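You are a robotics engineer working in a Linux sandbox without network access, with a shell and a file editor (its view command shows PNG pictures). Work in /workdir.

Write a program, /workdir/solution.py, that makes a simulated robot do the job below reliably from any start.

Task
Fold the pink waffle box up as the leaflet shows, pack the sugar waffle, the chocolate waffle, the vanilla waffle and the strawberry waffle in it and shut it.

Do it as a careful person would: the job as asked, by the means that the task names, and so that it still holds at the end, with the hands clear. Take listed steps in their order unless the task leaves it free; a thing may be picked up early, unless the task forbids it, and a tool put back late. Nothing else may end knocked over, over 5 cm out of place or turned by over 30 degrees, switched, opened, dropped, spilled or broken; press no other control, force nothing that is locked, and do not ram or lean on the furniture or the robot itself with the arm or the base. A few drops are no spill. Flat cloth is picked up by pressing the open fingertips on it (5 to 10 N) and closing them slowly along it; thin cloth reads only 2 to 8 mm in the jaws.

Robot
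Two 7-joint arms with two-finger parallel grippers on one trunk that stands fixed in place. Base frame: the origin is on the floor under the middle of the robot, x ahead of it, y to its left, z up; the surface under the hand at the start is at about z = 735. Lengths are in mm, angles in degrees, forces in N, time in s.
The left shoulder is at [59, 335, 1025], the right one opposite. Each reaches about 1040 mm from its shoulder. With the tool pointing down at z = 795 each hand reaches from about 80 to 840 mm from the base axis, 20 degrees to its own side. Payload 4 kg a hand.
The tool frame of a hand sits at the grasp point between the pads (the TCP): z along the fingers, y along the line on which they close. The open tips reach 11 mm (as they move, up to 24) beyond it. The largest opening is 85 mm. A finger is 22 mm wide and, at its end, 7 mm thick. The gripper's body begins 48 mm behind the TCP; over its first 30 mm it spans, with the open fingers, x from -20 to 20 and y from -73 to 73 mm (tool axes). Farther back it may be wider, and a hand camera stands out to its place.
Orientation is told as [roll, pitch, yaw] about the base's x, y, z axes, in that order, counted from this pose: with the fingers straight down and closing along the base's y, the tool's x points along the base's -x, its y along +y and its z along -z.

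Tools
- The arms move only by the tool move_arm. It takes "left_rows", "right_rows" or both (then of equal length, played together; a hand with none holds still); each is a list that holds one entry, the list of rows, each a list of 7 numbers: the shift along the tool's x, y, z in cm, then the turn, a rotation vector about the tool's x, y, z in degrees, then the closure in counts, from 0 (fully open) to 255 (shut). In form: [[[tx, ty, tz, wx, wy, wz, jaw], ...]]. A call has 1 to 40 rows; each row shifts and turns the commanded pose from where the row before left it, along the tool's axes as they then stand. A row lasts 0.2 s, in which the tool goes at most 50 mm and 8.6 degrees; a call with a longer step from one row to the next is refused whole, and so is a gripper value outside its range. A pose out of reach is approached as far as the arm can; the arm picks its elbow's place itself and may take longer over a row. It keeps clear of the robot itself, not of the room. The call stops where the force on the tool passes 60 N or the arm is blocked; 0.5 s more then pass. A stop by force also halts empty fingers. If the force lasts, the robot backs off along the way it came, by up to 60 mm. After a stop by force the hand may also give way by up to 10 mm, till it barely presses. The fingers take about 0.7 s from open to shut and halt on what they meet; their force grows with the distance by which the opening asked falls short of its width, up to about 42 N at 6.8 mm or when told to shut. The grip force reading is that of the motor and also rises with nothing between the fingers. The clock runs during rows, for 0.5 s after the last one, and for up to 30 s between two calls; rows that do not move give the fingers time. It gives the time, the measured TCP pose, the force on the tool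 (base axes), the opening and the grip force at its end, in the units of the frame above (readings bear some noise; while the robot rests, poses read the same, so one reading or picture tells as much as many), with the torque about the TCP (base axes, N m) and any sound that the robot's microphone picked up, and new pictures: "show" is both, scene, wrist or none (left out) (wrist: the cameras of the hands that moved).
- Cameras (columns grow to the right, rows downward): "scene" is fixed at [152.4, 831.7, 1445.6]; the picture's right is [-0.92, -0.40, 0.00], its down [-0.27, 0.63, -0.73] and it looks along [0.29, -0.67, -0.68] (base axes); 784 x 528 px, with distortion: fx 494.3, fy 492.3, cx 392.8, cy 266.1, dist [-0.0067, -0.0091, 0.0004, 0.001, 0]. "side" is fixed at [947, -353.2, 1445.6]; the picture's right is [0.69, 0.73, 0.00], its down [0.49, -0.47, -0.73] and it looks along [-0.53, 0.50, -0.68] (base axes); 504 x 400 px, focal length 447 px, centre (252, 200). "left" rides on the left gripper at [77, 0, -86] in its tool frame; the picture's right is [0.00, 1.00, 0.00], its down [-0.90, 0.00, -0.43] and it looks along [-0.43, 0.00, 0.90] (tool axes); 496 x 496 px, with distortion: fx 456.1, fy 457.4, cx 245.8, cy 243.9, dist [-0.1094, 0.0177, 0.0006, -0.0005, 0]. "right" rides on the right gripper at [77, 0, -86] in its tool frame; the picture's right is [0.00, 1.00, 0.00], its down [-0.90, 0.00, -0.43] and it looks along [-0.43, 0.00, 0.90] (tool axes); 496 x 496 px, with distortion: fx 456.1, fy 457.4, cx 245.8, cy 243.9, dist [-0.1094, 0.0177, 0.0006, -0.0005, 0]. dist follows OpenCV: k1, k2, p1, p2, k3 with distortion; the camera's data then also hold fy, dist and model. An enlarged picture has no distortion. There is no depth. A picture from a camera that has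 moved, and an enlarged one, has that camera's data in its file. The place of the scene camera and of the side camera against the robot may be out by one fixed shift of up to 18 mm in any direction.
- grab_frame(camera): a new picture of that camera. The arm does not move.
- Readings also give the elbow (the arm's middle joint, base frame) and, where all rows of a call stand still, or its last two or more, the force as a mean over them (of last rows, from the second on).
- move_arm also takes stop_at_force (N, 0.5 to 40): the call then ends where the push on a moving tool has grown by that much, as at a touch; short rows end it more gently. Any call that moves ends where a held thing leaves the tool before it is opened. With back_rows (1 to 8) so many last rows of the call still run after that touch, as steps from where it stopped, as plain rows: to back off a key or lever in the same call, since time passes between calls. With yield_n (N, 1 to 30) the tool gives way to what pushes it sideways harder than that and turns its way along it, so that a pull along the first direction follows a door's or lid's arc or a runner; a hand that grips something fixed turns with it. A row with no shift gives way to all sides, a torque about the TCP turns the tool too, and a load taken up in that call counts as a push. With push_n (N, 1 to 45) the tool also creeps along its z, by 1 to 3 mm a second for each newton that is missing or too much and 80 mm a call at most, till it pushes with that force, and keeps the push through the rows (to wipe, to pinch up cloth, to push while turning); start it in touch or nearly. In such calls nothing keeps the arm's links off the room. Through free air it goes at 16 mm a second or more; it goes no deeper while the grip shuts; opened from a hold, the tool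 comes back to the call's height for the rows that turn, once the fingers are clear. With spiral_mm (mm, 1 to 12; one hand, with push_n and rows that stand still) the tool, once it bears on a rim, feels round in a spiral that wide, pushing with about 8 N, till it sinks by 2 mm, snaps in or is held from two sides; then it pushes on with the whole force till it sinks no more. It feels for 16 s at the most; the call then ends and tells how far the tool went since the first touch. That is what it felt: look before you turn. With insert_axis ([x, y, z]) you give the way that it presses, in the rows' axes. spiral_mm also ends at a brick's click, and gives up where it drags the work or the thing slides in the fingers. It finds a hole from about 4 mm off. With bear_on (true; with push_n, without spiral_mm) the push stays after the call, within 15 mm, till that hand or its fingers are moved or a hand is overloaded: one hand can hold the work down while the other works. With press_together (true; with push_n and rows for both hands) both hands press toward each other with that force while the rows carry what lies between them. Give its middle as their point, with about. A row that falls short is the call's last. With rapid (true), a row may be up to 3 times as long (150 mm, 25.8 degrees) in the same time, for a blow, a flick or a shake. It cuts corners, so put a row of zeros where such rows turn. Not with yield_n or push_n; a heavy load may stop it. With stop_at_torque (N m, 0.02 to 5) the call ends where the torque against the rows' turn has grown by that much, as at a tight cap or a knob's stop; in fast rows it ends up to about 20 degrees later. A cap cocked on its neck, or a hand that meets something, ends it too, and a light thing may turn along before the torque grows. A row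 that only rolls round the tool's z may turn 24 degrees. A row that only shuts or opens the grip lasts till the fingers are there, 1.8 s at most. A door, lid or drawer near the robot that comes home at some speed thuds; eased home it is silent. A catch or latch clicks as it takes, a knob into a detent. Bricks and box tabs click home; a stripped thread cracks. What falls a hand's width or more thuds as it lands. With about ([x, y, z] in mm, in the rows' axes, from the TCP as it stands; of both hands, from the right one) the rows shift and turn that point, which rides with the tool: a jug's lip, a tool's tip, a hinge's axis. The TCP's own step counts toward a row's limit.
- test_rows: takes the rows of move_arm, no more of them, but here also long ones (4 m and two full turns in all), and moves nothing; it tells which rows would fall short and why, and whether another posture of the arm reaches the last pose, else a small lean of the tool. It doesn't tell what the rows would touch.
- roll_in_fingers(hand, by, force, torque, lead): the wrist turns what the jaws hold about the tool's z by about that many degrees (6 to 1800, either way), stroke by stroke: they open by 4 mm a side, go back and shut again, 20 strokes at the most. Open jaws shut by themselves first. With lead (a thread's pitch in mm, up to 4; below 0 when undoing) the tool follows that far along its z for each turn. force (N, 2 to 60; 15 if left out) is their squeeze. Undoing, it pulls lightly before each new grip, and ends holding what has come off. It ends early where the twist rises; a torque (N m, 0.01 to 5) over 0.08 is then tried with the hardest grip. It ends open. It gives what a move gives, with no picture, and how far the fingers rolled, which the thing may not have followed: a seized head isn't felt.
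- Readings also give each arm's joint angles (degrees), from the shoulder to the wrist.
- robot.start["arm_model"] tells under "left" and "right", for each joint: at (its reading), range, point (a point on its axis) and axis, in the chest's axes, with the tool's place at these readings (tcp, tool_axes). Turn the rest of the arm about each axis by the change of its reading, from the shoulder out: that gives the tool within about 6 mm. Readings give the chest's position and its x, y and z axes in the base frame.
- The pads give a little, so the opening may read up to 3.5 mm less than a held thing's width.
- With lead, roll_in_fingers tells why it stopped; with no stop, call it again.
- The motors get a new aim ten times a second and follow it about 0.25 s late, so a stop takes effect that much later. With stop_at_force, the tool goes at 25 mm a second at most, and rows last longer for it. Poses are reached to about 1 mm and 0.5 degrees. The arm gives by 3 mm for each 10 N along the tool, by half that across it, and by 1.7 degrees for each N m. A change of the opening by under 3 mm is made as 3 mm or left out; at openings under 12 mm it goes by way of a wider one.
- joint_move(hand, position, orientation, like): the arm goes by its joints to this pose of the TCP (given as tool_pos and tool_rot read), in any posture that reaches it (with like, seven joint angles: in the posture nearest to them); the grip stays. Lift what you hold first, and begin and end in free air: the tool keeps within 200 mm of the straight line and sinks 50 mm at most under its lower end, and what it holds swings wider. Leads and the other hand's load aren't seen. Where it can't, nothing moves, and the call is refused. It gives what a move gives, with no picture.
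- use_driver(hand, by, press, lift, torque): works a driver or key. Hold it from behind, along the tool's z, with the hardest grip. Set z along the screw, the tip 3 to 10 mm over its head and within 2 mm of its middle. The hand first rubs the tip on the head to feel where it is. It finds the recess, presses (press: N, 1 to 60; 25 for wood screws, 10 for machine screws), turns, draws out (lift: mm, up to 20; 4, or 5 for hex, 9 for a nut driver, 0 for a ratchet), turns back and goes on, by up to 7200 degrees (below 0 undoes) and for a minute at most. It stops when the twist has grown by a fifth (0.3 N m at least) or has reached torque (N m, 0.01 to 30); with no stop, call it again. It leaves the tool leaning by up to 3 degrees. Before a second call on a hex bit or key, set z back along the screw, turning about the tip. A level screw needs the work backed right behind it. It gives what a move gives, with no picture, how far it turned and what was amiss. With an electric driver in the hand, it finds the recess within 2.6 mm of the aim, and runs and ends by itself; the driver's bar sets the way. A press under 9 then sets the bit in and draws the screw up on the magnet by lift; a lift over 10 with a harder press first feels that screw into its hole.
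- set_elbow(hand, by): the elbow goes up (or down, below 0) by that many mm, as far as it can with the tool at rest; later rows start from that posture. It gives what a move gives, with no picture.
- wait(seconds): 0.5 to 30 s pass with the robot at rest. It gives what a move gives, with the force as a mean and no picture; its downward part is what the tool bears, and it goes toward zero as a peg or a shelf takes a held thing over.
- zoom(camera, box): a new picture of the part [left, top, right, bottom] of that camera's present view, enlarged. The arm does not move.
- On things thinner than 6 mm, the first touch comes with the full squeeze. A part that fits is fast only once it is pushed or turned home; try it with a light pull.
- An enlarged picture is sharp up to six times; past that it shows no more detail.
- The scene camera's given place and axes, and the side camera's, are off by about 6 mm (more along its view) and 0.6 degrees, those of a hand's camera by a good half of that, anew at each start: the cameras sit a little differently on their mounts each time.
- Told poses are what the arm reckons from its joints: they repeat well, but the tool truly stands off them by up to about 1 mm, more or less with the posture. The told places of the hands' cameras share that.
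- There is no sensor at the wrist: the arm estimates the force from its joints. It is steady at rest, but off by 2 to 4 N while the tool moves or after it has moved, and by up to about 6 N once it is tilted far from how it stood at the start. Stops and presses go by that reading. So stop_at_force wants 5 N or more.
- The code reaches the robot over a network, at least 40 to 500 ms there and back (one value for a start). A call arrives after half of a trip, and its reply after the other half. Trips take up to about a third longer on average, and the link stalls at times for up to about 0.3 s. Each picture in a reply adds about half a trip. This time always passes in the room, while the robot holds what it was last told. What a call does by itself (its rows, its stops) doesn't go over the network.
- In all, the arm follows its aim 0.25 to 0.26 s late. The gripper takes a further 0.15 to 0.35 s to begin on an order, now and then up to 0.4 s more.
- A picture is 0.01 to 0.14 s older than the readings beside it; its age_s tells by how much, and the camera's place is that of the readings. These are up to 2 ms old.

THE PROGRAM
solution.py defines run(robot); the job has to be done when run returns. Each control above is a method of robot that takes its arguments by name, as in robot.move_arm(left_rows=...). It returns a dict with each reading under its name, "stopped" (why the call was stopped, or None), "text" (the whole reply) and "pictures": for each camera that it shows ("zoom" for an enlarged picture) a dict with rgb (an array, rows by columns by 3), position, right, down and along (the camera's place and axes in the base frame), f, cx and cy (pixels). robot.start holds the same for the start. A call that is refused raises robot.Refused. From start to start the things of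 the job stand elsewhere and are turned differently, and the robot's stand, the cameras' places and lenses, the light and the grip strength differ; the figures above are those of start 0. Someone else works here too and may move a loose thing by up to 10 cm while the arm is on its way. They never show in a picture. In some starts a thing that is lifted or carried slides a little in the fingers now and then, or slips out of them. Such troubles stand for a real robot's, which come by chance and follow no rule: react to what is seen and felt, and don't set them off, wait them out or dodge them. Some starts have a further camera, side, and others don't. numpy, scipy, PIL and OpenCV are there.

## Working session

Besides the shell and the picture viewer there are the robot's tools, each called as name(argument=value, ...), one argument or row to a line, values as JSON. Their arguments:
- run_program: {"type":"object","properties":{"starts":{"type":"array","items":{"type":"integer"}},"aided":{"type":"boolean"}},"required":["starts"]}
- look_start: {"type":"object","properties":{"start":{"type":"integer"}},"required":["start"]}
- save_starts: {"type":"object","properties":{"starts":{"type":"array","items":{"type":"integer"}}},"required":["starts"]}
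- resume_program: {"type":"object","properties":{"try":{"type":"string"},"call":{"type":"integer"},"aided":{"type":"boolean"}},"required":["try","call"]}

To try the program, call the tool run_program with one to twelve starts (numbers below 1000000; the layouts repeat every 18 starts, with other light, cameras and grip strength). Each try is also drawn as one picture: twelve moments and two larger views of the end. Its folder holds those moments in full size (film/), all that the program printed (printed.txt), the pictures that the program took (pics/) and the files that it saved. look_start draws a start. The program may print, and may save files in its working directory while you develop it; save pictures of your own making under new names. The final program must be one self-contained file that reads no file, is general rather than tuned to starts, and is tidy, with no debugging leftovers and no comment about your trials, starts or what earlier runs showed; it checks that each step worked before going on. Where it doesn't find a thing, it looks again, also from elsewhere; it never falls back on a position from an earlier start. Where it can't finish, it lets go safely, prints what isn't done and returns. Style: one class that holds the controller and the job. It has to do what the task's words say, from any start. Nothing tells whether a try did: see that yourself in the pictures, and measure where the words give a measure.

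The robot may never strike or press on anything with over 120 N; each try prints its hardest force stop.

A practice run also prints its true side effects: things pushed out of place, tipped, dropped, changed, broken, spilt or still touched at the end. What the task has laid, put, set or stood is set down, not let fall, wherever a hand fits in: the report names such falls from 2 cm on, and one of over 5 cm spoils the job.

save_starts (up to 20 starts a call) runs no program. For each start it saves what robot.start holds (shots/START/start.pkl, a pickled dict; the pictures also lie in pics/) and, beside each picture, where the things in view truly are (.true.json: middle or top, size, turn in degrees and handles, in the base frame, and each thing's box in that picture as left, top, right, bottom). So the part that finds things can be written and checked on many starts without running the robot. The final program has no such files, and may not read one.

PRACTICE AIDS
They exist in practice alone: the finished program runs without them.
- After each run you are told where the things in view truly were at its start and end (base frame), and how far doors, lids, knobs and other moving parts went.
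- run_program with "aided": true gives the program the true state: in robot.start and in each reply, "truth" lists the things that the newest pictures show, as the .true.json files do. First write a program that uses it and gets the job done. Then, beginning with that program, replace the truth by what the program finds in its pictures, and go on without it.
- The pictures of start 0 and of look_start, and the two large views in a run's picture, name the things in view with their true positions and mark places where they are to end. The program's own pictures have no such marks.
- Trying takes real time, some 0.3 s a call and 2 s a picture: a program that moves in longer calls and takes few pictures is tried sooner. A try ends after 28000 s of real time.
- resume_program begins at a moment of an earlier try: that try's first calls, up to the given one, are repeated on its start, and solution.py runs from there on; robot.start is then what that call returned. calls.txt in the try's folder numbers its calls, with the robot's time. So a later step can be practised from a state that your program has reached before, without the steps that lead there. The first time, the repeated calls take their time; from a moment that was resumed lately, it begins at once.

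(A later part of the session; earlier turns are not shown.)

View /tmp/packed_086.png

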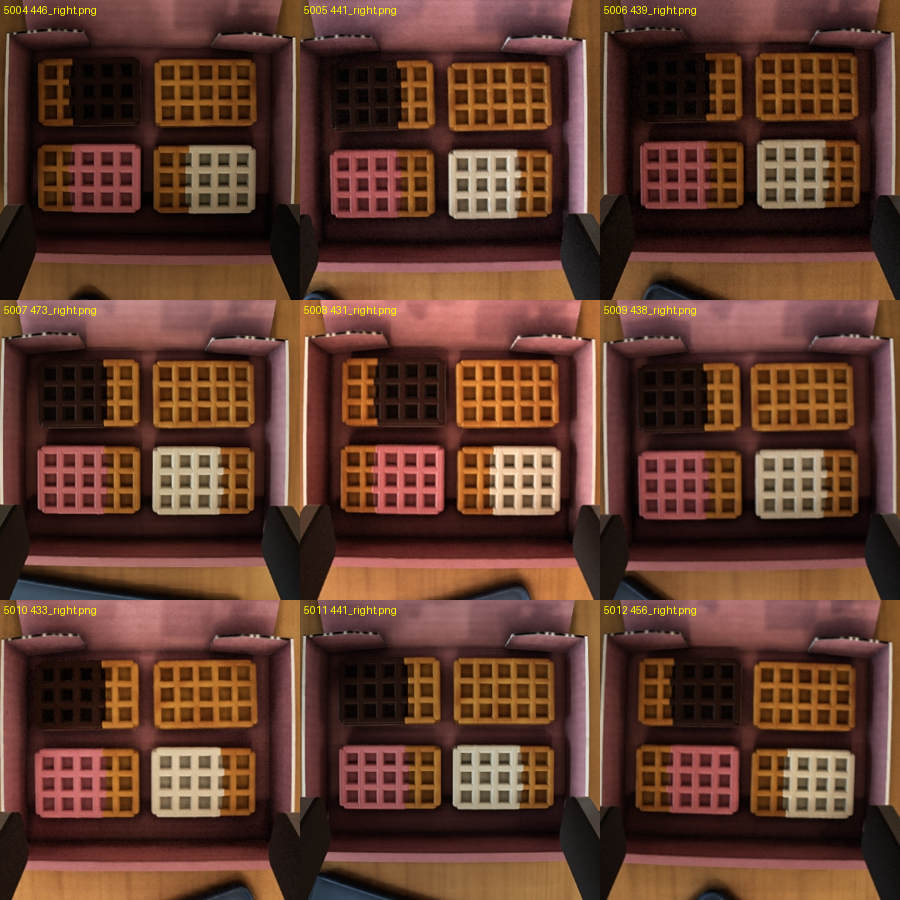

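View /tmp/retry5012.png

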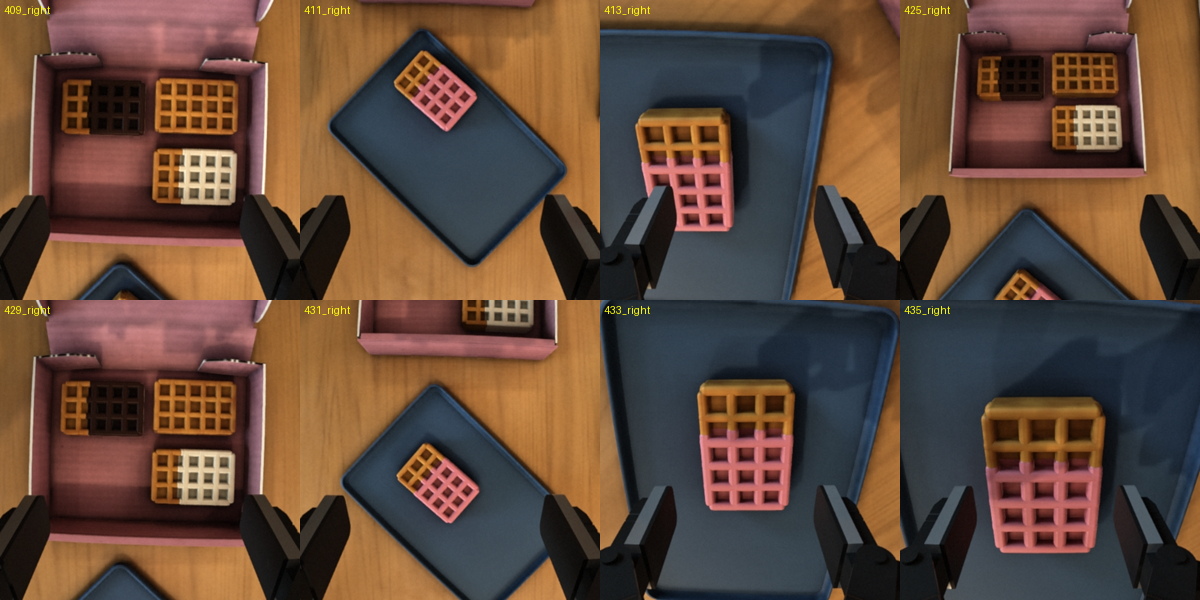

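run_program(
  starts=[5013,5014,5015,5016,5017,5018,5019,5020,5021],
)

```text
start 5013: the program ran to its end; ended at 555 s after 315 calls; force stops 0; side effects: none; picture: runs/087_start5013/film.png
truly, at the start (base frame, mm): pink waffle box middle [389.0, 276.0, 736.0], turned -5.0 degrees; sugar waffle middle [453.0, -194.0, 749.0], turned -25.0 degrees; pink waffle box inside top [389.0, 278.0, 737.0], turned -5.0 degrees; chocolate waffle middle [487.0, -126.0, 749.0], turned -30.0 degrees; vanilla waffle middle [351.0, -143.0, 749.0], turned -28.0 degrees; strawberry waffle middle [385.0, -75.0, 749.0], turned -24.0 degrees; pink waffle box right side middle [519.0, 264.0, 736.0], turned to 0.0 degrees (shut 90.0, open 0.0); pink waffle box right front ear middle [509.0, 152.0, 736.0], turned to -0.0 degrees (shut 90.0, open 0.0); pink waffle box front wall middle [379.0, 167.0, 736.0], turned to -0.0 degrees (shut 90.0, open 0.0); pink waffle box right back ear middle [529.0, 373.0, 736.0], turned to 0.0 degrees (shut 90.0, open 0.0); waffle tray middle [419.0, -135.0, 741.0], turned -117.0 degrees; pink waffle box wall top middle [376.0, 140.0, 736.0], turned to -0.0 degrees (shut 90.0, open 0.0); waffle box leaflet middle [736.0, 289.0, 868.0], turned -95.0 degrees; pink waffle box back wall middle [399.0, 386.0, 736.0], turned to -0.0 degrees (shut 90.0, open 0.0); pink waffle box inner wall middle [374.0, 113.0, 736.0], turned to -0.0 degrees (shut 90.0, open 0.0); pink waffle box left side middle [259.0, 288.0, 736.0], turned to 0.0 degrees (shut 90.0, open 0.0)
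truly, at the end (base frame, mm): pink waffle box middle [473.0, 262.0, 736.0], turned 0.0 degrees; sugar waffle middle [453.0, -194.0, 749.0], turned -25.0 degrees; pink waffle box inside top [473.0, 264.0, 738.0], turned 0.0 degrees; strawberry waffle middle [385.0, -75.0, 749.0], turned -24.0 degrees; pink waffle box inner wall middle [473.0, 159.0, 801.0], turned to 12.9 degrees (shut 90.0, open 0.0); pink waffle box wall top middle [473.0, 147.0, 777.0], turned to 52.8 degrees (shut 90.0, open 0.0); pink waffle box front wall middle [473.0, 161.0, 755.0], turned to 51.7 degrees (shut 90.0, open 0.0); pink waffle box left front ear middle [392.0, 178.0, 765.0], turned to 86.3 degrees (shut 90.0, open 0.0); pink waffle box right front ear middle [554.0, 176.0, 764.0], turned to 84.0 degrees (shut 90.0, open 0.0); pink waffle box lid middle [474.0, 478.0, 736.0], turned to 0.0 degrees (shut 90.0, open 0.0); pink waffle box lid flap middle [474.0, 579.0, 736.0], turned to 0.0 degrees (shut 90.0, open 0.0); pink waffle box left side middle [363.0, 262.0, 760.0], turned to 81.0 degrees (shut 90.0, open 0.0); pink waffle box right side middle [583.0, 262.0, 760.0], turned to 82.5 degrees (shut 90.0, open 0.0); pink waffle box back wall middle [474.0, 372.0, 736.0], turned to -0.0 degrees (shut 90.0, open 0.0); pink waffle box left back ear middle [390.0, 347.0, 764.0], turned to 85.5 degrees (shut 90.0, open 0.0); pink waffle box right back ear middle [557.0, 347.0, 764.0], turned to 85.1 degrees (shut 90.0, open 0.0)
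truly, parts that move: pink waffle box right side turns from 90 (shut) to 0 (open) degrees: 0 at the start, 0 to 139.3 on the way, 82.5 at the end; pink waffle box right front ear turns from 90 (shut) to 0 (open) degrees: -0 at the start, -7.3 to 144.7 on the way, 84 at the end; pink waffle box front wall turns from 90 (shut) to 0 (open) degrees: -0 at the start, -0.1 to 93.7 on the way, 51.7 at the end; pink waffle box right back ear turns from 90 (shut) to 0 (open) degrees: 0 at the start, -7.3 to 146.8 on the way, 85.1 at the end; pink waffle box wall top turns from 90 (shut) to 0 (open) degrees: -0 at the start, -0 to 92.1 on the way, 52.8 at the end; pink waffle box back wall turns from 90 (shut) to 0 (open) degrees: -0 at the start, -0 to 0.4 on the way, -0 at the end; pink waffle box inner wall turns from 90 (shut) to 0 (open) degrees: -0 at the start, -0 to 27.6 on the way, 12.9 at the end; pink waffle box left side turns from 90 (shut) to 0 (open) degrees: 0 at the start, 0 to 136.8 on the way, 81 at the end
Trying again: the fingers met something at the front wall.
Trying again: the fingers met something at the front wall.
Trying again: the fingers met something at the front wall.
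Giving up: the step 'front wall' did not succeed. Not done: front wall, back wall, far wing, near wing, flap, setting upright, packing, lid.

start 5014: the program ran to its end; ended at 844 s after 463 calls; force stops 0; side effects: none; picture: runs/087_start5014/film.png
truly, at the start (base frame, mm): pink waffle box middle [434.0, 232.0, 736.0], turned 28.0 degrees; sugar waffle middle [489.0, -58.0, 749.0], turned 106.0 degrees; pink waffle box inside top [433.0, 234.0, 737.0], turned 28.0 degrees; chocolate waffle middle [416.0, -76.0, 749.0], turned 101.0 degrees; vanilla waffle middle [516.0, -168.0, 749.0], turned 103.0 degrees; strawberry waffle middle [443.0, -186.0, 749.0], turned 107.0 degrees; pink waffle box right side middle [549.0, 295.0, 736.0], turned to 0.0 degrees (shut 90.0, open 0.0); pink waffle box front wall middle [486.0, 136.0, 736.0], turned to -0.0 degrees (shut 90.0, open 0.0); pink waffle box right front ear middle [602.0, 196.0, 736.0], turned to -0.0 degrees (shut 90.0, open 0.0); pink waffle box wall top middle [499.0, 112.0, 736.0], turned to -0.0 degrees (shut 90.0, open 0.0); waffle tray middle [466.0, -122.0, 741.0], turned 14.0 degrees; pink waffle box back wall middle [382.0, 329.0, 736.0], turned to -0.0 degrees (shut 90.0, open 0.0); pink waffle box inner wall middle [512.0, 88.0, 736.0], turned to -0.0 degrees (shut 90.0, open 0.0); pink waffle box right back ear middle [497.0, 391.0, 736.0], turned to 0.0 degrees (shut 90.0, open 0.0); pink waffle box left side middle [319.0, 170.0, 736.0], turned to 0.0 degrees (shut 90.0, open 0.0); pink waffle box left front ear middle [372.0, 72.0, 736.0], turned to -0.0 degrees (shut 90.0, open 0.0)
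truly, at the end (base frame, mm): pink waffle box middle [476.0, 132.0, 736.0], turned -3.0 degrees; pink waffle box inside top [476.0, 134.0, 737.0], turned -3.0 degrees; pink waffle box wall top middle [472.0, 49.0, 785.0], turned to 85.0 degrees (shut 90.0, open 0.0); pink waffle box front wall middle [472.0, 46.0, 761.0], turned to 89.4 degrees (shut 90.0, open 0.0); pink waffle box inner wall middle [472.0, 52.0, 761.0], turned to 94.2 degrees (shut 90.0, open 0.0); pink waffle box lid flap middle [473.0, 57.0, 758.0], turned to 85.1 degrees (shut 90.0, open 0.0); pink waffle box lid middle [476.0, 138.0, 782.0], turned to 94.7 degrees (shut 90.0, open 0.0); pink waffle box right lid wing middle [578.0, 131.0, 762.0], turned to 90.7 degrees (shut 90.0, open 0.0); pink waffle box left lid wing middle [374.0, 140.0, 762.0], turned to 90.7 degrees (shut 90.0, open 0.0); pink waffle box right side middle [582.0, 127.0, 761.0], turned to 90.2 degrees (shut 90.0, open 0.0); pink waffle box left side middle [370.0, 137.0, 761.0], turned to 89.6 degrees (shut 90.0, open 0.0); pink waffle box back wall middle [480.0, 219.0, 761.0], turned to 87.6 degrees (shut 90.0, open 0.0); waffle tray middle [466.0, -122.0, 741.0], turned 14.0 degrees; waffle box leaflet middle [782.0, 196.0, 868.0], turned -92.0 degrees
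truly, parts that move: pink waffle box right side turns from 90 (shut) to 0 (open) degrees: 0 at the start, 0 to 139.7 on the way, 90.2 at the end; pink waffle box front wall turns from 90 (shut) to 0 (open) degrees: -0 at the start, -0 to 90.7 on the way, 89.4 at the end; pink waffle box right front ear turns from 90 (shut) to 0 (open) degrees: -0 at the start, -8 to 146.4 on the way, 89.6 at the end; pink waffle box wall top turns from 90 (shut) to 0 (open) degrees: -0 at the start, -0 to 99.6 on the way, 85 at the end; pink waffle box back wall turns from 90 (shut) to 0 (open) degrees: -0 at the start, -0 to 90.8 on the way, 87.6 at the end; pink waffle box inner wall turns from 90 (shut) to 0 (open) degrees: -0 at the start, -0 to 107.5 on the way, 94.2 at the end; pink waffle box right back ear turns from 90 (shut) to 0 (open) degrees: 0 at the start, -8 to 147.8 on the way, 89.5 at the end; pink waffle box left side turns from 90 (shut) to 0 (open) degrees: 0 at the start, 0 to 139.6 on the way, 89.6 at the end
The box is folded, packed and shut.

start 5015: the program ran to its end; ended at 980 s after 456 calls; force stops 0; side effects: none; picture: runs/087_start5015/film.png
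truly, at the start (base frame, mm): pink waffle box middle [405.0, 115.0, 736.0], turned 18.0 degrees; sugar waffle middle [406.0, -247.0, 749.0], turned 75.0 degrees; pink waffle box inside top [404.0, 116.0, 737.0], turned 18.0 degrees; chocolate waffle middle [334.0, -225.0, 749.0], turned 70.0 degrees; vanilla waffle middle [373.0, -356.0, 749.0], turned 72.0 degrees; strawberry waffle middle [300.0, -334.0, 749.0], turned 76.0 degrees; pink waffle box front wall middle [440.0, 10.0, 736.0], turned to -0.0 degrees (shut 90.0, open 0.0); pink waffle box left front ear middle [316.0, -33.0, 736.0], turned to -0.0 degrees (shut 90.0, open 0.0); pink waffle box wall top middle [448.0, -16.0, 736.0], turned to -0.0 degrees (shut 90.0, open 0.0); pink waffle box inner wall middle [456.0, -41.0, 736.0], turned to -0.0 degrees (shut 90.0, open 0.0); pink waffle box left side middle [281.0, 74.0, 736.0], turned to 0.0 degrees (shut 90.0, open 0.0); pink waffle box right front ear middle [564.0, 49.0, 736.0], turned to -0.0 degrees (shut 90.0, open 0.0); pink waffle box back wall middle [370.0, 219.0, 736.0], turned to -0.0 degrees (shut 90.0, open 0.0); pink waffle box right side middle [529.0, 156.0, 736.0], turned to 0.0 degrees (shut 90.0, open 0.0); pink waffle box left back ear middle [247.0, 177.0, 736.0], turned to 0.0 degrees (shut 90.0, open 0.0); waffle tray middle [353.0, -290.0, 741.0], turned -17.0 degrees
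truly, at the end (base frame, mm): pink waffle box inside top [498.0, 49.0, 737.0], turned 0.0 degrees; pink waffle box wall top middle [498.0, -36.0, 785.0], turned to 84.0 degrees (shut 90.0, open 0.0); pink waffle box front wall middle [498.0, -38.0, 761.0], turned to 89.4 degrees (shut 90.0, open 0.0); pink waffle box inner wall middle [498.0, -32.0, 762.0], turned to 95.1 degrees (shut 90.0, open 0.0); pink waffle box lid flap middle [498.0, -28.0, 758.0], turned to 85.1 degrees (shut 90.0, open 0.0); pink waffle box lid middle [498.0, 54.0, 782.0], turned to 94.7 degrees (shut 90.0, open 0.0); pink waffle box left lid wing middle [396.0, 51.0, 762.0], turned to 91.0 degrees (shut 90.0, open 0.0); pink waffle box right lid wing middle [600.0, 51.0, 762.0], turned to 89.7 degrees (shut 90.0, open 0.0); pink waffle box left side middle [392.0, 47.0, 761.0], turned to 89.6 degrees (shut 90.0, open 0.0); pink waffle box right side middle [604.0, 48.0, 761.0], turned to 90.3 degrees (shut 90.0, open 0.0); pink waffle box back wall middle [498.0, 134.0, 761.0], turned to 87.6 degrees (shut 90.0, open 0.0); waffle box leaflet middle [731.0, -23.0, 868.0], turned -93.0 degrees; waffle tray middle [353.0, -290.0, 741.0], turned -17.0 degrees
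truly, parts that move: pink waffle box front wall turns from 90 (shut) to 0 (open) degrees: -0 at the start, -0 to 90.7 on the way, 89.4 at the end; pink waffle box left front ear turns from 90 (shut) to 0 (open) degrees: -0 at the start, -10.2 to 150 on the way, 89.6 at the end; pink waffle box wall top turns from 90 (shut) to 0 (open) degrees: -0 at the start, -0 to 99.7 on the way, 84 at the end; pink waffle box inner wall turns from 90 (shut) to 0 (open) degrees: -0 at the start, -0 to 108.2 on the way, 95.1 at the end; pink waffle box left side turns from 90 (shut) to 0 (open) degrees: 0 at the start, 0 to 140.7 on the way, 89.6 at the end; pink waffle box right front ear turns from 90 (shut) to 0 (open) degrees: -0 at the start, -7.7 to 145.7 on the way, 89.6 at the end; pink waffle box back wall turns from 90 (shut) to 0 (open) degrees: -0 at the start, -0 to 91.1 on the way, 87.6 at the end; pink waffle box right side turns from 90 (shut) to 0 (open) degrees: 0 at the start, 0 to 139.5 on the way, 90.3 at the end
The box is folded, packed and shut.

start 5016: the program ran to its end; ended at 706 s after 443 calls; force stops 0; side effects: none; picture: runs/087_start5016/film.png
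truly, at the start (base frame, mm): pink waffle box middle [400.0, 214.0, 736.0], turned -14.0 degrees; sugar waffle middle [506.0, -126.0, 749.0], turned 74.0 degrees; pink waffle box inside top [401.0, 215.0, 737.0], turned -14.0 degrees; chocolate waffle middle [433.0, -102.0, 749.0], turned 69.0 degrees; vanilla waffle middle [471.0, -234.0, 749.0], turned 71.0 degrees; strawberry waffle middle [398.0, -211.0, 749.0], turned 75.0 degrees; waffle tray middle [452.0, -168.0, 741.0], turned -18.0 degrees; pink waffle box right side middle [527.0, 182.0, 736.0], turned to 0.0 degrees (shut 90.0, open 0.0); pink waffle box right front ear middle [500.0, 74.0, 736.0], turned to -0.0 degrees (shut 90.0, open 0.0); pink waffle box right back ear middle [553.0, 289.0, 736.0], turned to 0.0 degrees (shut 90.0, open 0.0); pink waffle box front wall middle [374.0, 107.0, 736.0], turned to -0.0 degrees (shut 90.0, open 0.0); pink waffle box back wall middle [427.0, 321.0, 736.0], turned to -0.0 degrees (shut 90.0, open 0.0); pink waffle box wall top middle [367.0, 81.0, 736.0], turned to -0.0 degrees (shut 90.0, open 0.0); waffle box leaflet middle [794.0, 257.0, 868.0], turned -83.0 degrees; pink waffle box inner wall middle [361.0, 55.0, 736.0], turned to -0.0 degrees (shut 90.0, open 0.0); pink waffle box right lid wing middle [570.0, 397.0, 736.0], turned to 0.0 degrees (shut 90.0, open 0.0)
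truly, at the end (base frame, mm): pink waffle box middle [492.0, 98.0, 736.0], turned 0.0 degrees; pink waffle box inside top [492.0, 99.0, 737.0], turned 0.0 degrees; pink waffle box wall top middle [491.0, 15.0, 785.0], turned to 84.4 degrees (shut 90.0, open 0.0); pink waffle box front wall middle [491.0, 12.0, 761.0], turned to 89.4 degrees (shut 90.0, open 0.0); pink waffle box inner wall middle [491.0, 18.0, 762.0], turned to 94.7 degrees (shut 90.0, open 0.0); pink waffle box lid flap middle [491.0, 22.0, 758.0], turned to 85.1 degrees (shut 90.0, open 0.0); pink waffle box lid middle [492.0, 104.0, 782.0], turned to 94.7 degrees (shut 90.0, open 0.0); pink waffle box left lid wing middle [390.0, 102.0, 762.0], turned to 90.9 degrees (shut 90.0, open 0.0); pink waffle box right lid wing middle [595.0, 101.0, 762.0], turned to 87.9 degrees (shut 90.0, open 0.0); pink waffle box right side middle [598.0, 97.0, 761.0], turned to 89.7 degrees (shut 90.0, open 0.0); pink waffle box left side middle [386.0, 99.0, 761.0], turned to 89.6 degrees (shut 90.0, open 0.0); pink waffle box back wall middle [493.0, 185.0, 761.0], turned to 87.6 degrees (shut 90.0, open 0.0); waffle tray middle [452.0, -168.0, 741.0], turned -18.0 degrees; waffle box leaflet middle [794.0, 257.0, 868.0], turned -83.0 degrees
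truly, parts that move: pink waffle box right side turns from 90 (shut) to 0 (open) degrees: 0 at the start, 0 to 139.5 on the way, 89.7 at the end; pink waffle box right front ear turns from 90 (shut) to 0 (open) degrees: -0 at the start, -7.6 to 146.8 on the way, 89.6 at the end; pink waffle box right back ear turns from 90 (shut) to 0 (open) degrees: 0 at the start, -7.5 to 150.3 on the way, 89.4 at the end; pink waffle box front wall turns from 90 (shut) to 0 (open) degrees: -0 at the start, -0 to 90.5 on the way, 89.4 at the end; pink waffle box back wall turns from 90 (shut) to 0 (open) degrees: -0 at the start, -0 to 90.8 on the way, 87.6 at the end; pink waffle box wall top turns from 90 (shut) to 0 (open) degrees: -0 at the start, -0 to 99.7 on the way, 84.4 at the end; pink waffle box inner wall turns from 90 (shut) to 0 (open) degrees: -0 at the start, -0 to 107.8 on the way, 94.7 at the end; pink waffle box right lid wing turns from 90 (shut) to 0 (open) degrees: 0 at the start, 0 to 151.2 on the way, 87.9 at the end
The box is folded, packed and shut.

start 5017: the program ran to its end; ended at 903 s after 446 calls; force stops 0; side effects: none; picture: runs/087_start5017/film.png
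truly, at the start (base frame, mm): pink waffle box middle [428.0, 208.0, 736.0], turned 12.0 degrees; sugar waffle middle [447.0, -195.0, 749.0], turned -66.0 degrees; pink waffle box inside top [428.0, 210.0, 737.0], turned 12.0 degrees; chocolate waffle middle [517.0, -167.0, 749.0], turned -71.0 degrees; vanilla waffle middle [405.0, -89.0, 749.0], turned -69.0 degrees; strawberry waffle middle [475.0, -61.0, 749.0], turned -65.0 degrees; waffle tray middle [461.0, -128.0, 741.0], turned -158.0 degrees; pink waffle box right side middle [556.0, 235.0, 736.0], turned to 0.0 degrees (shut 90.0, open 0.0); pink waffle box right front ear middle [579.0, 126.0, 736.0], turned to -0.0 degrees (shut 90.0, open 0.0); pink waffle box front wall middle [451.0, 100.0, 736.0], turned to -0.0 degrees (shut 90.0, open 0.0); pink waffle box right back ear middle [533.0, 342.0, 736.0], turned to 0.0 degrees (shut 90.0, open 0.0); pink waffle box back wall middle [406.0, 316.0, 736.0], turned to -0.0 degrees (shut 90.0, open 0.0); pink waffle box wall top middle [457.0, 74.0, 736.0], turned to -0.0 degrees (shut 90.0, open 0.0); pink waffle box inner wall middle [462.0, 48.0, 736.0], turned to -0.0 degrees (shut 90.0, open 0.0); pink waffle box left side middle [301.0, 181.0, 736.0], turned to 0.0 degrees (shut 90.0, open 0.0); pink waffle box left front ear middle [324.0, 72.0, 736.0], turned to -0.0 degrees (shut 90.0, open 0.0)
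truly, at the end (base frame, mm): pink waffle box inside top [485.0, 123.0, 737.0], turned 0.0 degrees; pink waffle box wall top middle [485.0, 39.0, 785.0], turned to 84.4 degrees (shut 90.0, open 0.0); pink waffle box front wall middle [485.0, 36.0, 761.0], turned to 89.4 degrees (shut 90.0, open 0.0); pink waffle box inner wall middle [485.0, 42.0, 762.0], turned to 94.7 degrees (shut 90.0, open 0.0); pink waffle box lid flap middle [485.0, 46.0, 758.0], turned to 85.1 degrees (shut 90.0, open 0.0); pink waffle box lid middle [485.0, 128.0, 782.0], turned to 94.7 degrees (shut 90.0, open 0.0); pink waffle box right lid wing middle [587.0, 126.0, 762.0], turned to 89.0 degrees (shut 90.0, open 0.0); pink waffle box left lid wing middle [382.0, 125.0, 762.0], turned to 90.5 degrees (shut 90.0, open 0.0); pink waffle box right side middle [591.0, 122.0, 761.0], turned to 90.5 degrees (shut 90.0, open 0.0); pink waffle box left side middle [378.0, 121.0, 761.0], turned to 89.6 degrees (shut 90.0, open 0.0); pink waffle box back wall middle [484.0, 209.0, 761.0], turned to 87.6 degrees (shut 90.0, open 0.0); waffle tray middle [461.0, -128.0, 741.0], turned -158.0 degrees; waffle box leaflet middle [786.0, 79.0, 868.0], turned -86.0 degrees
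truly, parts that move: pink waffle box right side turns from 90 (shut) to 0 (open) degrees: 0 at the start, 0 to 138.9 on the way, 90.5 at the end; pink waffle box right front ear turns from 90 (shut) to 0 (open) degrees: -0 at the start, -6.3 to 146 on the way, 89.6 at the end; pink waffle box front wall turns from 90 (shut) to 0 (open) degrees: -0 at the start, -0 to 91.3 on the way, 89.4 at the end; pink waffle box right back ear turns from 90 (shut) to 0 (open) degrees: 0 at the start, -6.3 to 149 on the way, 89.5 at the end; pink waffle box back wall turns from 90 (shut) to 0 (open) degrees: -0 at the start, -0 to 91.1 on the way, 87.6 at the end; pink waffle box wall top turns from 90 (shut) to 0 (open) degrees: -0 at the start, -0 to 100 on the way, 84.4 at the end; pink waffle box inner wall turns from 90 (shut) to 0 (open) degrees: -0 at the start, -0 to 107.5 on the way, 94.7 at the end; pink waffle box left side turns from 90 (shut) to 0 (open) degrees: 0 at the start, 0 to 140.3 on the way, 89.6 at the end
The box is folded, packed and shut.

start 5018: the program ran to its end; ended at 764 s after 459 calls; force stops 0; side effects: none; picture: runs/087_start5018/film.png
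truly, at the start (base frame, mm): pink waffle box middle [424.0, 200.0, 736.0], turned -26.0 degrees; sugar waffle middle [478.0, -133.0, 749.0], turned 70.0 degrees; pink waffle box inside top [424.0, 202.0, 737.0], turned -26.0 degrees; chocolate waffle middle [408.0, -105.0, 749.0], turned 65.0 degrees; vanilla waffle middle [435.0, -239.0, 749.0], turned 67.0 degrees; strawberry waffle middle [365.0, -210.0, 749.0], turned 71.0 degrees; waffle tray middle [422.0, -172.0, 741.0], turned -22.0 degrees; pink waffle box front wall middle [376.0, 101.0, 736.0], turned to -0.0 degrees (shut 90.0, open 0.0); pink waffle box back wall middle [471.0, 299.0, 736.0], turned to -0.0 degrees (shut 90.0, open 0.0); pink waffle box wall top middle [364.0, 77.0, 736.0], turned to -0.0 degrees (shut 90.0, open 0.0); pink waffle box right side middle [541.0, 144.0, 736.0], turned to 0.0 degrees (shut 90.0, open 0.0); pink waffle box left side middle [306.0, 257.0, 736.0], turned to 0.0 degrees (shut 90.0, open 0.0); pink waffle box inner wall middle [353.0, 53.0, 736.0], turned to -0.0 degrees (shut 90.0, open 0.0); pink waffle box right front ear middle [493.0, 43.0, 736.0], turned to -0.0 degrees (shut 90.0, open 0.0); pink waffle box left front ear middle [258.0, 156.0, 736.0], turned to -0.0 degrees (shut 90.0, open 0.0); pink waffle box right back ear middle [588.0, 242.0, 736.0], turned to 0.0 degrees (shut 90.0, open 0.0)
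truly, at the end (base frame, mm): pink waffle box middle [496.0, 98.0, 736.0], turned 1.0 degrees; pink waffle box inside top [496.0, 99.0, 737.0], turned 1.0 degrees; pink waffle box wall top middle [497.0, 15.0, 785.0], turned to 84.8 degrees (shut 90.0, open 0.0); pink waffle box front wall middle [497.0, 12.0, 761.0], turned to 89.4 degrees (shut 90.0, open 0.0); pink waffle box inner wall middle [497.0, 18.0, 761.0], turned to 94.4 degrees (shut 90.0, open 0.0); pink waffle box lid flap middle [497.0, 22.0, 759.0], turned to 85.5 degrees (shut 90.0, open 0.0); pink waffle box lid middle [496.0, 104.0, 782.0], turned to 94.3 degrees (shut 90.0, open 0.0); pink waffle box left lid wing middle [394.0, 100.0, 763.0], turned to 90.1 degrees (shut 90.0, open 0.0); pink waffle box right lid wing middle [599.0, 102.0, 763.0], turned to 88.1 degrees (shut 90.0, open 0.0); pink waffle box left side middle [390.0, 97.0, 761.0], turned to 89.5 degrees (shut 90.0, open 0.0); pink waffle box right side middle [602.0, 99.0, 761.0], turned to 90.3 degrees (shut 90.0, open 0.0); pink waffle box back wall middle [495.0, 184.0, 761.0], turned to 87.5 degrees (shut 90.0, open 0.0); waffle tray middle [422.0, -172.0, 741.0], turned -22.0 degrees; waffle box leaflet middle [783.0, 144.0, 868.0], turned -79.0 degrees
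truly, parts that move: pink waffle box front wall turns from 90 (shut) to 0 (open) degrees: -0 at the start, -0 to 90.8 on the way, 89.4 at the end; pink waffle box back wall turns from 90 (shut) to 0 (open) degrees: -0 at the start, -0.1 to 91.2 on the way, 87.5 at the end; pink waffle box wall top turns from 90 (shut) to 0 (open) degrees: -0 at the start, -0 to 99.6 on the way, 84.8 at the end; pink waffle box right side turns from 90 (shut) to 0 (open) degrees: 0 at the start, 0 to 139.4 on the way, 90.3 at the end; pink waffle box left side turns from 90 (shut) to 0 (open) degrees: 0 at the start, 0 to 140.4 on the way, 89.5 at the end; pink waffle box inner wall turns from 90 (shut) to 0 (open) degrees: -0 at the start, -0 to 107.4 on the way, 94.4 at the end; pink waffle box right front ear turns from 90 (shut) to 0 (open) degrees: -0 at the start, -7.4 to 147.2 on the way, 89.6 at the end; pink waffle box left front ear turns from 90 (shut) to 0 (open) degrees: -0 at the start, -0.4 to 147.9 on the way, 89.6 at the end
The box is folded, packed and shut.

start 5019: the program ran to its end; ended at 838 s after 447 calls; force stops 0; side effects: none; picture: runs/087_start5019/film.png
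truly, at the start (base frame, mm): pink waffle box middle [418.0, 73.0, 736.0], turned -7.0 degrees; sugar waffle middle [403.0, -232.0, 749.0], turned 115.0 degrees; pink waffle box inside top [419.0, 74.0, 737.0], turned -7.0 degrees; chocolate waffle middle [333.0, -261.0, 749.0], turned 110.0 degrees; vanilla waffle middle [448.0, -337.0, 749.0], turned 112.0 degrees; strawberry waffle middle [378.0, -366.0, 749.0], turned 116.0 degrees; pink waffle box right side middle [548.0, 57.0, 736.0], turned to 0.0 degrees (shut 90.0, open 0.0); pink waffle box back wall middle [432.0, 182.0, 736.0], turned to -0.0 degrees (shut 90.0, open 0.0); pink waffle box front wall middle [405.0, -37.0, 736.0], turned to -0.0 degrees (shut 90.0, open 0.0); pink waffle box right back ear middle [561.0, 165.0, 736.0], turned to 0.0 degrees (shut 90.0, open 0.0); pink waffle box wall top middle [402.0, -64.0, 736.0], turned to -0.0 degrees (shut 90.0, open 0.0); pink waffle box right front ear middle [534.0, -55.0, 736.0], turned to -0.0 degrees (shut 90.0, open 0.0); pink waffle box left side middle [289.0, 89.0, 736.0], turned to 0.0 degrees (shut 90.0, open 0.0); pink waffle box inner wall middle [398.0, -90.0, 736.0], turned to -0.0 degrees (shut 90.0, open 0.0); pink waffle box left back ear middle [303.0, 197.0, 736.0], turned to 0.0 degrees (shut 90.0, open 0.0); pink waffle box left front ear middle [275.0, -22.0, 736.0], turned to -0.0 degrees (shut 90.0, open 0.0)
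truly, at the end (base frame, mm): pink waffle box inside top [487.0, 50.0, 737.0], turned -1.0 degrees; pink waffle box wall top middle [486.0, -35.0, 785.0], turned to 84.6 degrees (shut 90.0, open 0.0); pink waffle box front wall middle [486.0, -38.0, 761.0], turned to 89.4 degrees (shut 90.0, open 0.0); pink waffle box inner wall middle [486.0, -31.0, 761.0], turned to 94.5 degrees (shut 90.0, open 0.0); pink waffle box lid flap middle [486.0, -27.0, 758.0], turned to 85.1 degrees (shut 90.0, open 0.0); pink waffle box lid middle [487.0, 55.0, 782.0], turned to 94.7 degrees (shut 90.0, open 0.0); pink waffle box left lid wing middle [384.0, 53.0, 762.0], turned to 88.7 degrees (shut 90.0, open 0.0); pink waffle box right lid wing middle [589.0, 51.0, 762.0], turned to 88.5 degrees (shut 90.0, open 0.0); pink waffle box left side middle [380.0, 50.0, 761.0], turned to 89.6 degrees (shut 90.0, open 0.0); pink waffle box right side middle [593.0, 47.0, 761.0], turned to 90.1 degrees (shut 90.0, open 0.0); pink waffle box back wall middle [488.0, 135.0, 761.0], turned to 87.6 degrees (shut 90.0, open 0.0); waffle tray middle [391.0, -299.0, 741.0], turned 23.0 degrees; waffle box leaflet middle [797.0, 46.0, 868.0], turned -108.0 degrees
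truly, parts that move: pink waffle box right side turns from 90 (shut) to 0 (open) degrees: 0 at the start, 0 to 138.8 on the way, 90.1 at the end; pink waffle box back wall turns from 90 (shut) to 0 (open) degrees: -0 at the start, -0.1 to 90.9 on the way, 87.6 at the end; pink waffle box front wall turns from 90 (shut) to 0 (open) degrees: -0 at the start, -0 to 90.5 on the way, 89.4 at the end; pink waffle box right back ear turns from 90 (shut) to 0 (open) degrees: 0 at the start, -6.2 to 147.7 on the way, 89.4 at the end; pink waffle box wall top turns from 90 (shut) to 0 (open) degrees: -0 at the start, -0 to 99.2 on the way, 84.6 at the end; pink waffle box right front ear turns from 90 (shut) to 0 (open) degrees: -0 at the start, -6.2 to 146 on the way, 89.6 at the end; pink waffle box left side turns from 90 (shut) to 0 (open) degrees: 0 at the start, 0 to 140.2 on the way, 89.6 at the end; pink waffle box inner wall turns from 90 (shut) to 0 (open) degrees: -0 at the start, -0 to 108.5 on the way, 94.5 at the end
The box is folded, packed and shut.

start 5020: the program ran to its end; ended at 964 s after 450 calls; force stops 0; side effects: none; picture: runs/087_start5020/film.png
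truly, at the start (base frame, mm): pink waffle box middle [450.0, 180.0, 736.0], turned -34.0 degrees; sugar waffle middle [415.0, -139.0, 749.0], turned -167.0 degrees; pink waffle box inside top [451.0, 182.0, 737.0], turned -34.0 degrees; chocolate waffle middle [430.0, -213.0, 749.0], turned -172.0 degrees; vanilla waffle middle [527.0, -117.0, 749.0], turned -170.0 degrees; strawberry waffle middle [542.0, -191.0, 749.0], turned -166.0 degrees; pink waffle box right side middle [559.0, 107.0, 736.0], turned to 0.0 degrees (shut 90.0, open 0.0); pink waffle box back wall middle [512.0, 271.0, 736.0], turned to -0.0 degrees (shut 90.0, open 0.0); pink waffle box right back ear middle [620.0, 198.0, 736.0], turned to 0.0 degrees (shut 90.0, open 0.0); pink waffle box front wall middle [389.0, 89.0, 736.0], turned to -0.0 degrees (shut 90.0, open 0.0); pink waffle box right front ear middle [496.0, 15.0, 736.0], turned to -0.0 degrees (shut 90.0, open 0.0); pink waffle box wall top middle [373.0, 67.0, 736.0], turned to -0.0 degrees (shut 90.0, open 0.0); pink waffle box left side middle [342.0, 254.0, 736.0], turned to 0.0 degrees (shut 90.0, open 0.0); pink waffle box lid middle [571.0, 359.0, 736.0], turned to 0.0 degrees (shut 90.0, open 0.0); pink waffle box right lid wing middle [674.0, 294.0, 736.0], turned to 0.0 degrees (shut 90.0, open 0.0); pink waffle box left back ear middle [404.0, 344.0, 736.0], turned to 0.0 degrees (shut 90.0, open 0.0)
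truly, at the end (base frame, mm): pink waffle box middle [489.0, 71.0, 736.0], turned 1.0 degrees; pink waffle box inside top [489.0, 73.0, 737.0], turned 1.0 degrees; pink waffle box wall top middle [489.0, -12.0, 785.0], turned to 84.0 degrees (shut 90.0, open 0.0); pink waffle box front wall middle [489.0, -15.0, 761.0], turned to 89.4 degrees (shut 90.0, open 0.0); pink waffle box inner wall middle [489.0, -8.0, 762.0], turned to 95.1 degrees (shut 90.0, open 0.0); pink waffle box lid flap middle [489.0, -4.0, 758.0], turned to 85.1 degrees (shut 90.0, open 0.0); pink waffle box lid middle [488.0, 78.0, 782.0], turned to 94.7 degrees (shut 90.0, open 0.0); waffle tray middle [478.0, -165.0, 741.0], turned 101.0 degrees; pink waffle box left lid wing middle [387.0, 74.0, 762.0], turned to 91.2 degrees (shut 90.0, open 0.0); pink waffle box right lid wing middle [591.0, 76.0, 762.0], turned to 89.8 degrees (shut 90.0, open 0.0); pink waffle box left side middle [382.0, 70.0, 761.0], turned to 89.6 degrees (shut 90.0, open 0.0); pink waffle box right side middle [595.0, 72.0, 761.0], turned to 90.3 degrees (shut 90.0, open 0.0); pink waffle box back wall middle [488.0, 158.0, 761.0], turned to 87.6 degrees (shut 90.0, open 0.0); waffle box leaflet middle [833.0, 124.0, 868.0], turned -92.0 degrees
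truly, parts that move: pink waffle box right side turns from 90 (shut) to 0 (open) degrees: 0 at the start, 0 to 136.6 on the way, 90.3 at the end; pink waffle box back wall turns from 90 (shut) to 0 (open) degrees: -0 at the start, -0.1 to 91 on the way, 87.6 at the end; pink waffle box right back ear turns from 90 (shut) to 0 (open) degrees: 0 at the start, -2 to 149.4 on the way, 89.5 at the end; pink waffle box front wall turns from 90 (shut) to 0 (open) degrees: -0 at the start, -0 to 90.5 on the way, 89.4 at the end; pink waffle box right front ear turns from 90 (shut) to 0 (open) degrees: -0 at the start, -2 to 146.2 on the way, 89.6 at the end; pink waffle box wall top turns from 90 (shut) to 0 (open) degrees: -0 at the start, -0 to 99.8 on the way, 84 at the end; pink waffle box left side turns from 90 (shut) to 0 (open) degrees: 0 at the start, 0 to 137.2 on the way, 89.6 at the end; pink waffle box lid turns from 90 (shut) to 0 (open) degrees: 0 at the start, -0.9 to 94.7 on the way, 94.7 at the end
The box is folded, packed and shut.

start 5021: the program ran to its end; ended at 828 s after 451 calls; force stops 0; side effects: none; picture: runs/087_start5021/film.png
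truly, at the start (base frame, mm): pink waffle box middle [367.0, 151.0, 736.0], turned -17.0 degrees; sugar waffle middle [413.0, -273.0, 749.0], turned -31.0 degrees; pink waffle box inside top [367.0, 153.0, 737.0], turned -17.0 degrees; chocolate waffle middle [455.0, -210.0, 749.0], turned -36.0 degrees; vanilla waffle middle [318.0, -211.0, 749.0], turned -34.0 degrees; strawberry waffle middle [360.0, -147.0, 749.0], turned -30.0 degrees; pink waffle box right side middle [492.0, 113.0, 736.0], turned to 0.0 degrees (shut 90.0, open 0.0); pink waffle box right front ear middle [459.0, 6.0, 736.0], turned to -0.0 degrees (shut 90.0, open 0.0); waffle tray middle [387.0, -210.0, 741.0], turned -123.0 degrees; pink waffle box front wall middle [335.0, 46.0, 736.0], turned to -0.0 degrees (shut 90.0, open 0.0); pink waffle box wall top middle [327.0, 20.0, 736.0], turned to -0.0 degrees (shut 90.0, open 0.0); pink waffle box right back ear middle [524.0, 218.0, 736.0], turned to 0.0 degrees (shut 90.0, open 0.0); pink waffle box inner wall middle [319.0, -5.0, 736.0], turned to -0.0 degrees (shut 90.0, open 0.0); pink waffle box back wall middle [399.0, 256.0, 736.0], turned to -0.0 degrees (shut 90.0, open 0.0); waffle box leaflet middle [735.0, 184.0, 868.0], turned -79.0 degrees; pink waffle box left side middle [242.0, 189.0, 736.0], turned to 0.0 degrees (shut 90.0, open 0.0)
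truly, at the end (base frame, mm): pink waffle box inside top [492.0, 53.0, 737.0], turned 0.0 degrees; pink waffle box wall top middle [493.0, -32.0, 785.0], turned to 83.7 degrees (shut 90.0, open 0.0); pink waffle box front wall middle [493.0, -35.0, 761.0], turned to 89.4 degrees (shut 90.0, open 0.0); pink waffle box inner wall middle [492.0, -29.0, 762.0], turned to 95.4 degrees (shut 90.0, open 0.0); pink waffle box lid flap middle [492.0, -24.0, 758.0], turned to 85.1 degrees (shut 90.0, open 0.0); pink waffle box lid middle [492.0, 57.0, 782.0], turned to 94.7 degrees (shut 90.0, open 0.0); pink waffle box right lid wing middle [594.0, 56.0, 762.0], turned to 90.0 degrees (shut 90.0, open 0.0); pink waffle box left lid wing middle [390.0, 54.0, 762.0], turned to 90.0 degrees (shut 90.0, open 0.0); pink waffle box right side middle [598.0, 52.0, 761.0], turned to 90.2 degrees (shut 90.0, open 0.0); pink waffle box left side middle [385.0, 50.0, 761.0], turned to 89.6 degrees (shut 90.0, open 0.0); pink waffle box back wall middle [491.0, 138.0, 761.0], turned to 87.6 degrees (shut 90.0, open 0.0); waffle tray middle [387.0, -210.0, 741.0], turned -123.0 degrees; waffle box leaflet middle [735.0, 184.0, 868.0], turned -79.0 degrees
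truly, parts that move: pink waffle box right side turns from 90 (shut) to 0 (open) degrees: 0 at the start, 0 to 139.2 on the way, 90.2 at the end; pink waffle box right front ear turns from 90 (shut) to 0 (open) degrees: -0 at the start, -7 to 145.5 on the way, 89.6 at the end; pink waffle box front wall turns from 90 (shut) to 0 (open) degrees: -0 at the start, -0 to 90.5 on the way, 89.4 at the end; pink waffle box wall top turns from 90 (shut) to 0 (open) degrees: -0 at the start, -0 to 99.7 on the way, 83.7 at the end; pink waffle box right back ear turns from 90 (shut) to 0 (open) degrees: 0 at the start, -7 to 150.5 on the way, 89.5 at the end; pink waffle box inner wall turns from 90 (shut) to 0 (open) degrees: -0 at the start, -0 to 108.4 on the way, 95.4 at the end; pink waffle box back wall turns from 90 (shut) to 0 (open) degrees: -0 at the start, -0.1 to 91.2 on the way, 87.6 at the end; pink waffle box left side turns from 90 (shut) to 0 (open) degrees: 0 at the start, 0 to 138.8 on the way, 89.6 at the end
The box is folded, packed and shut.
```

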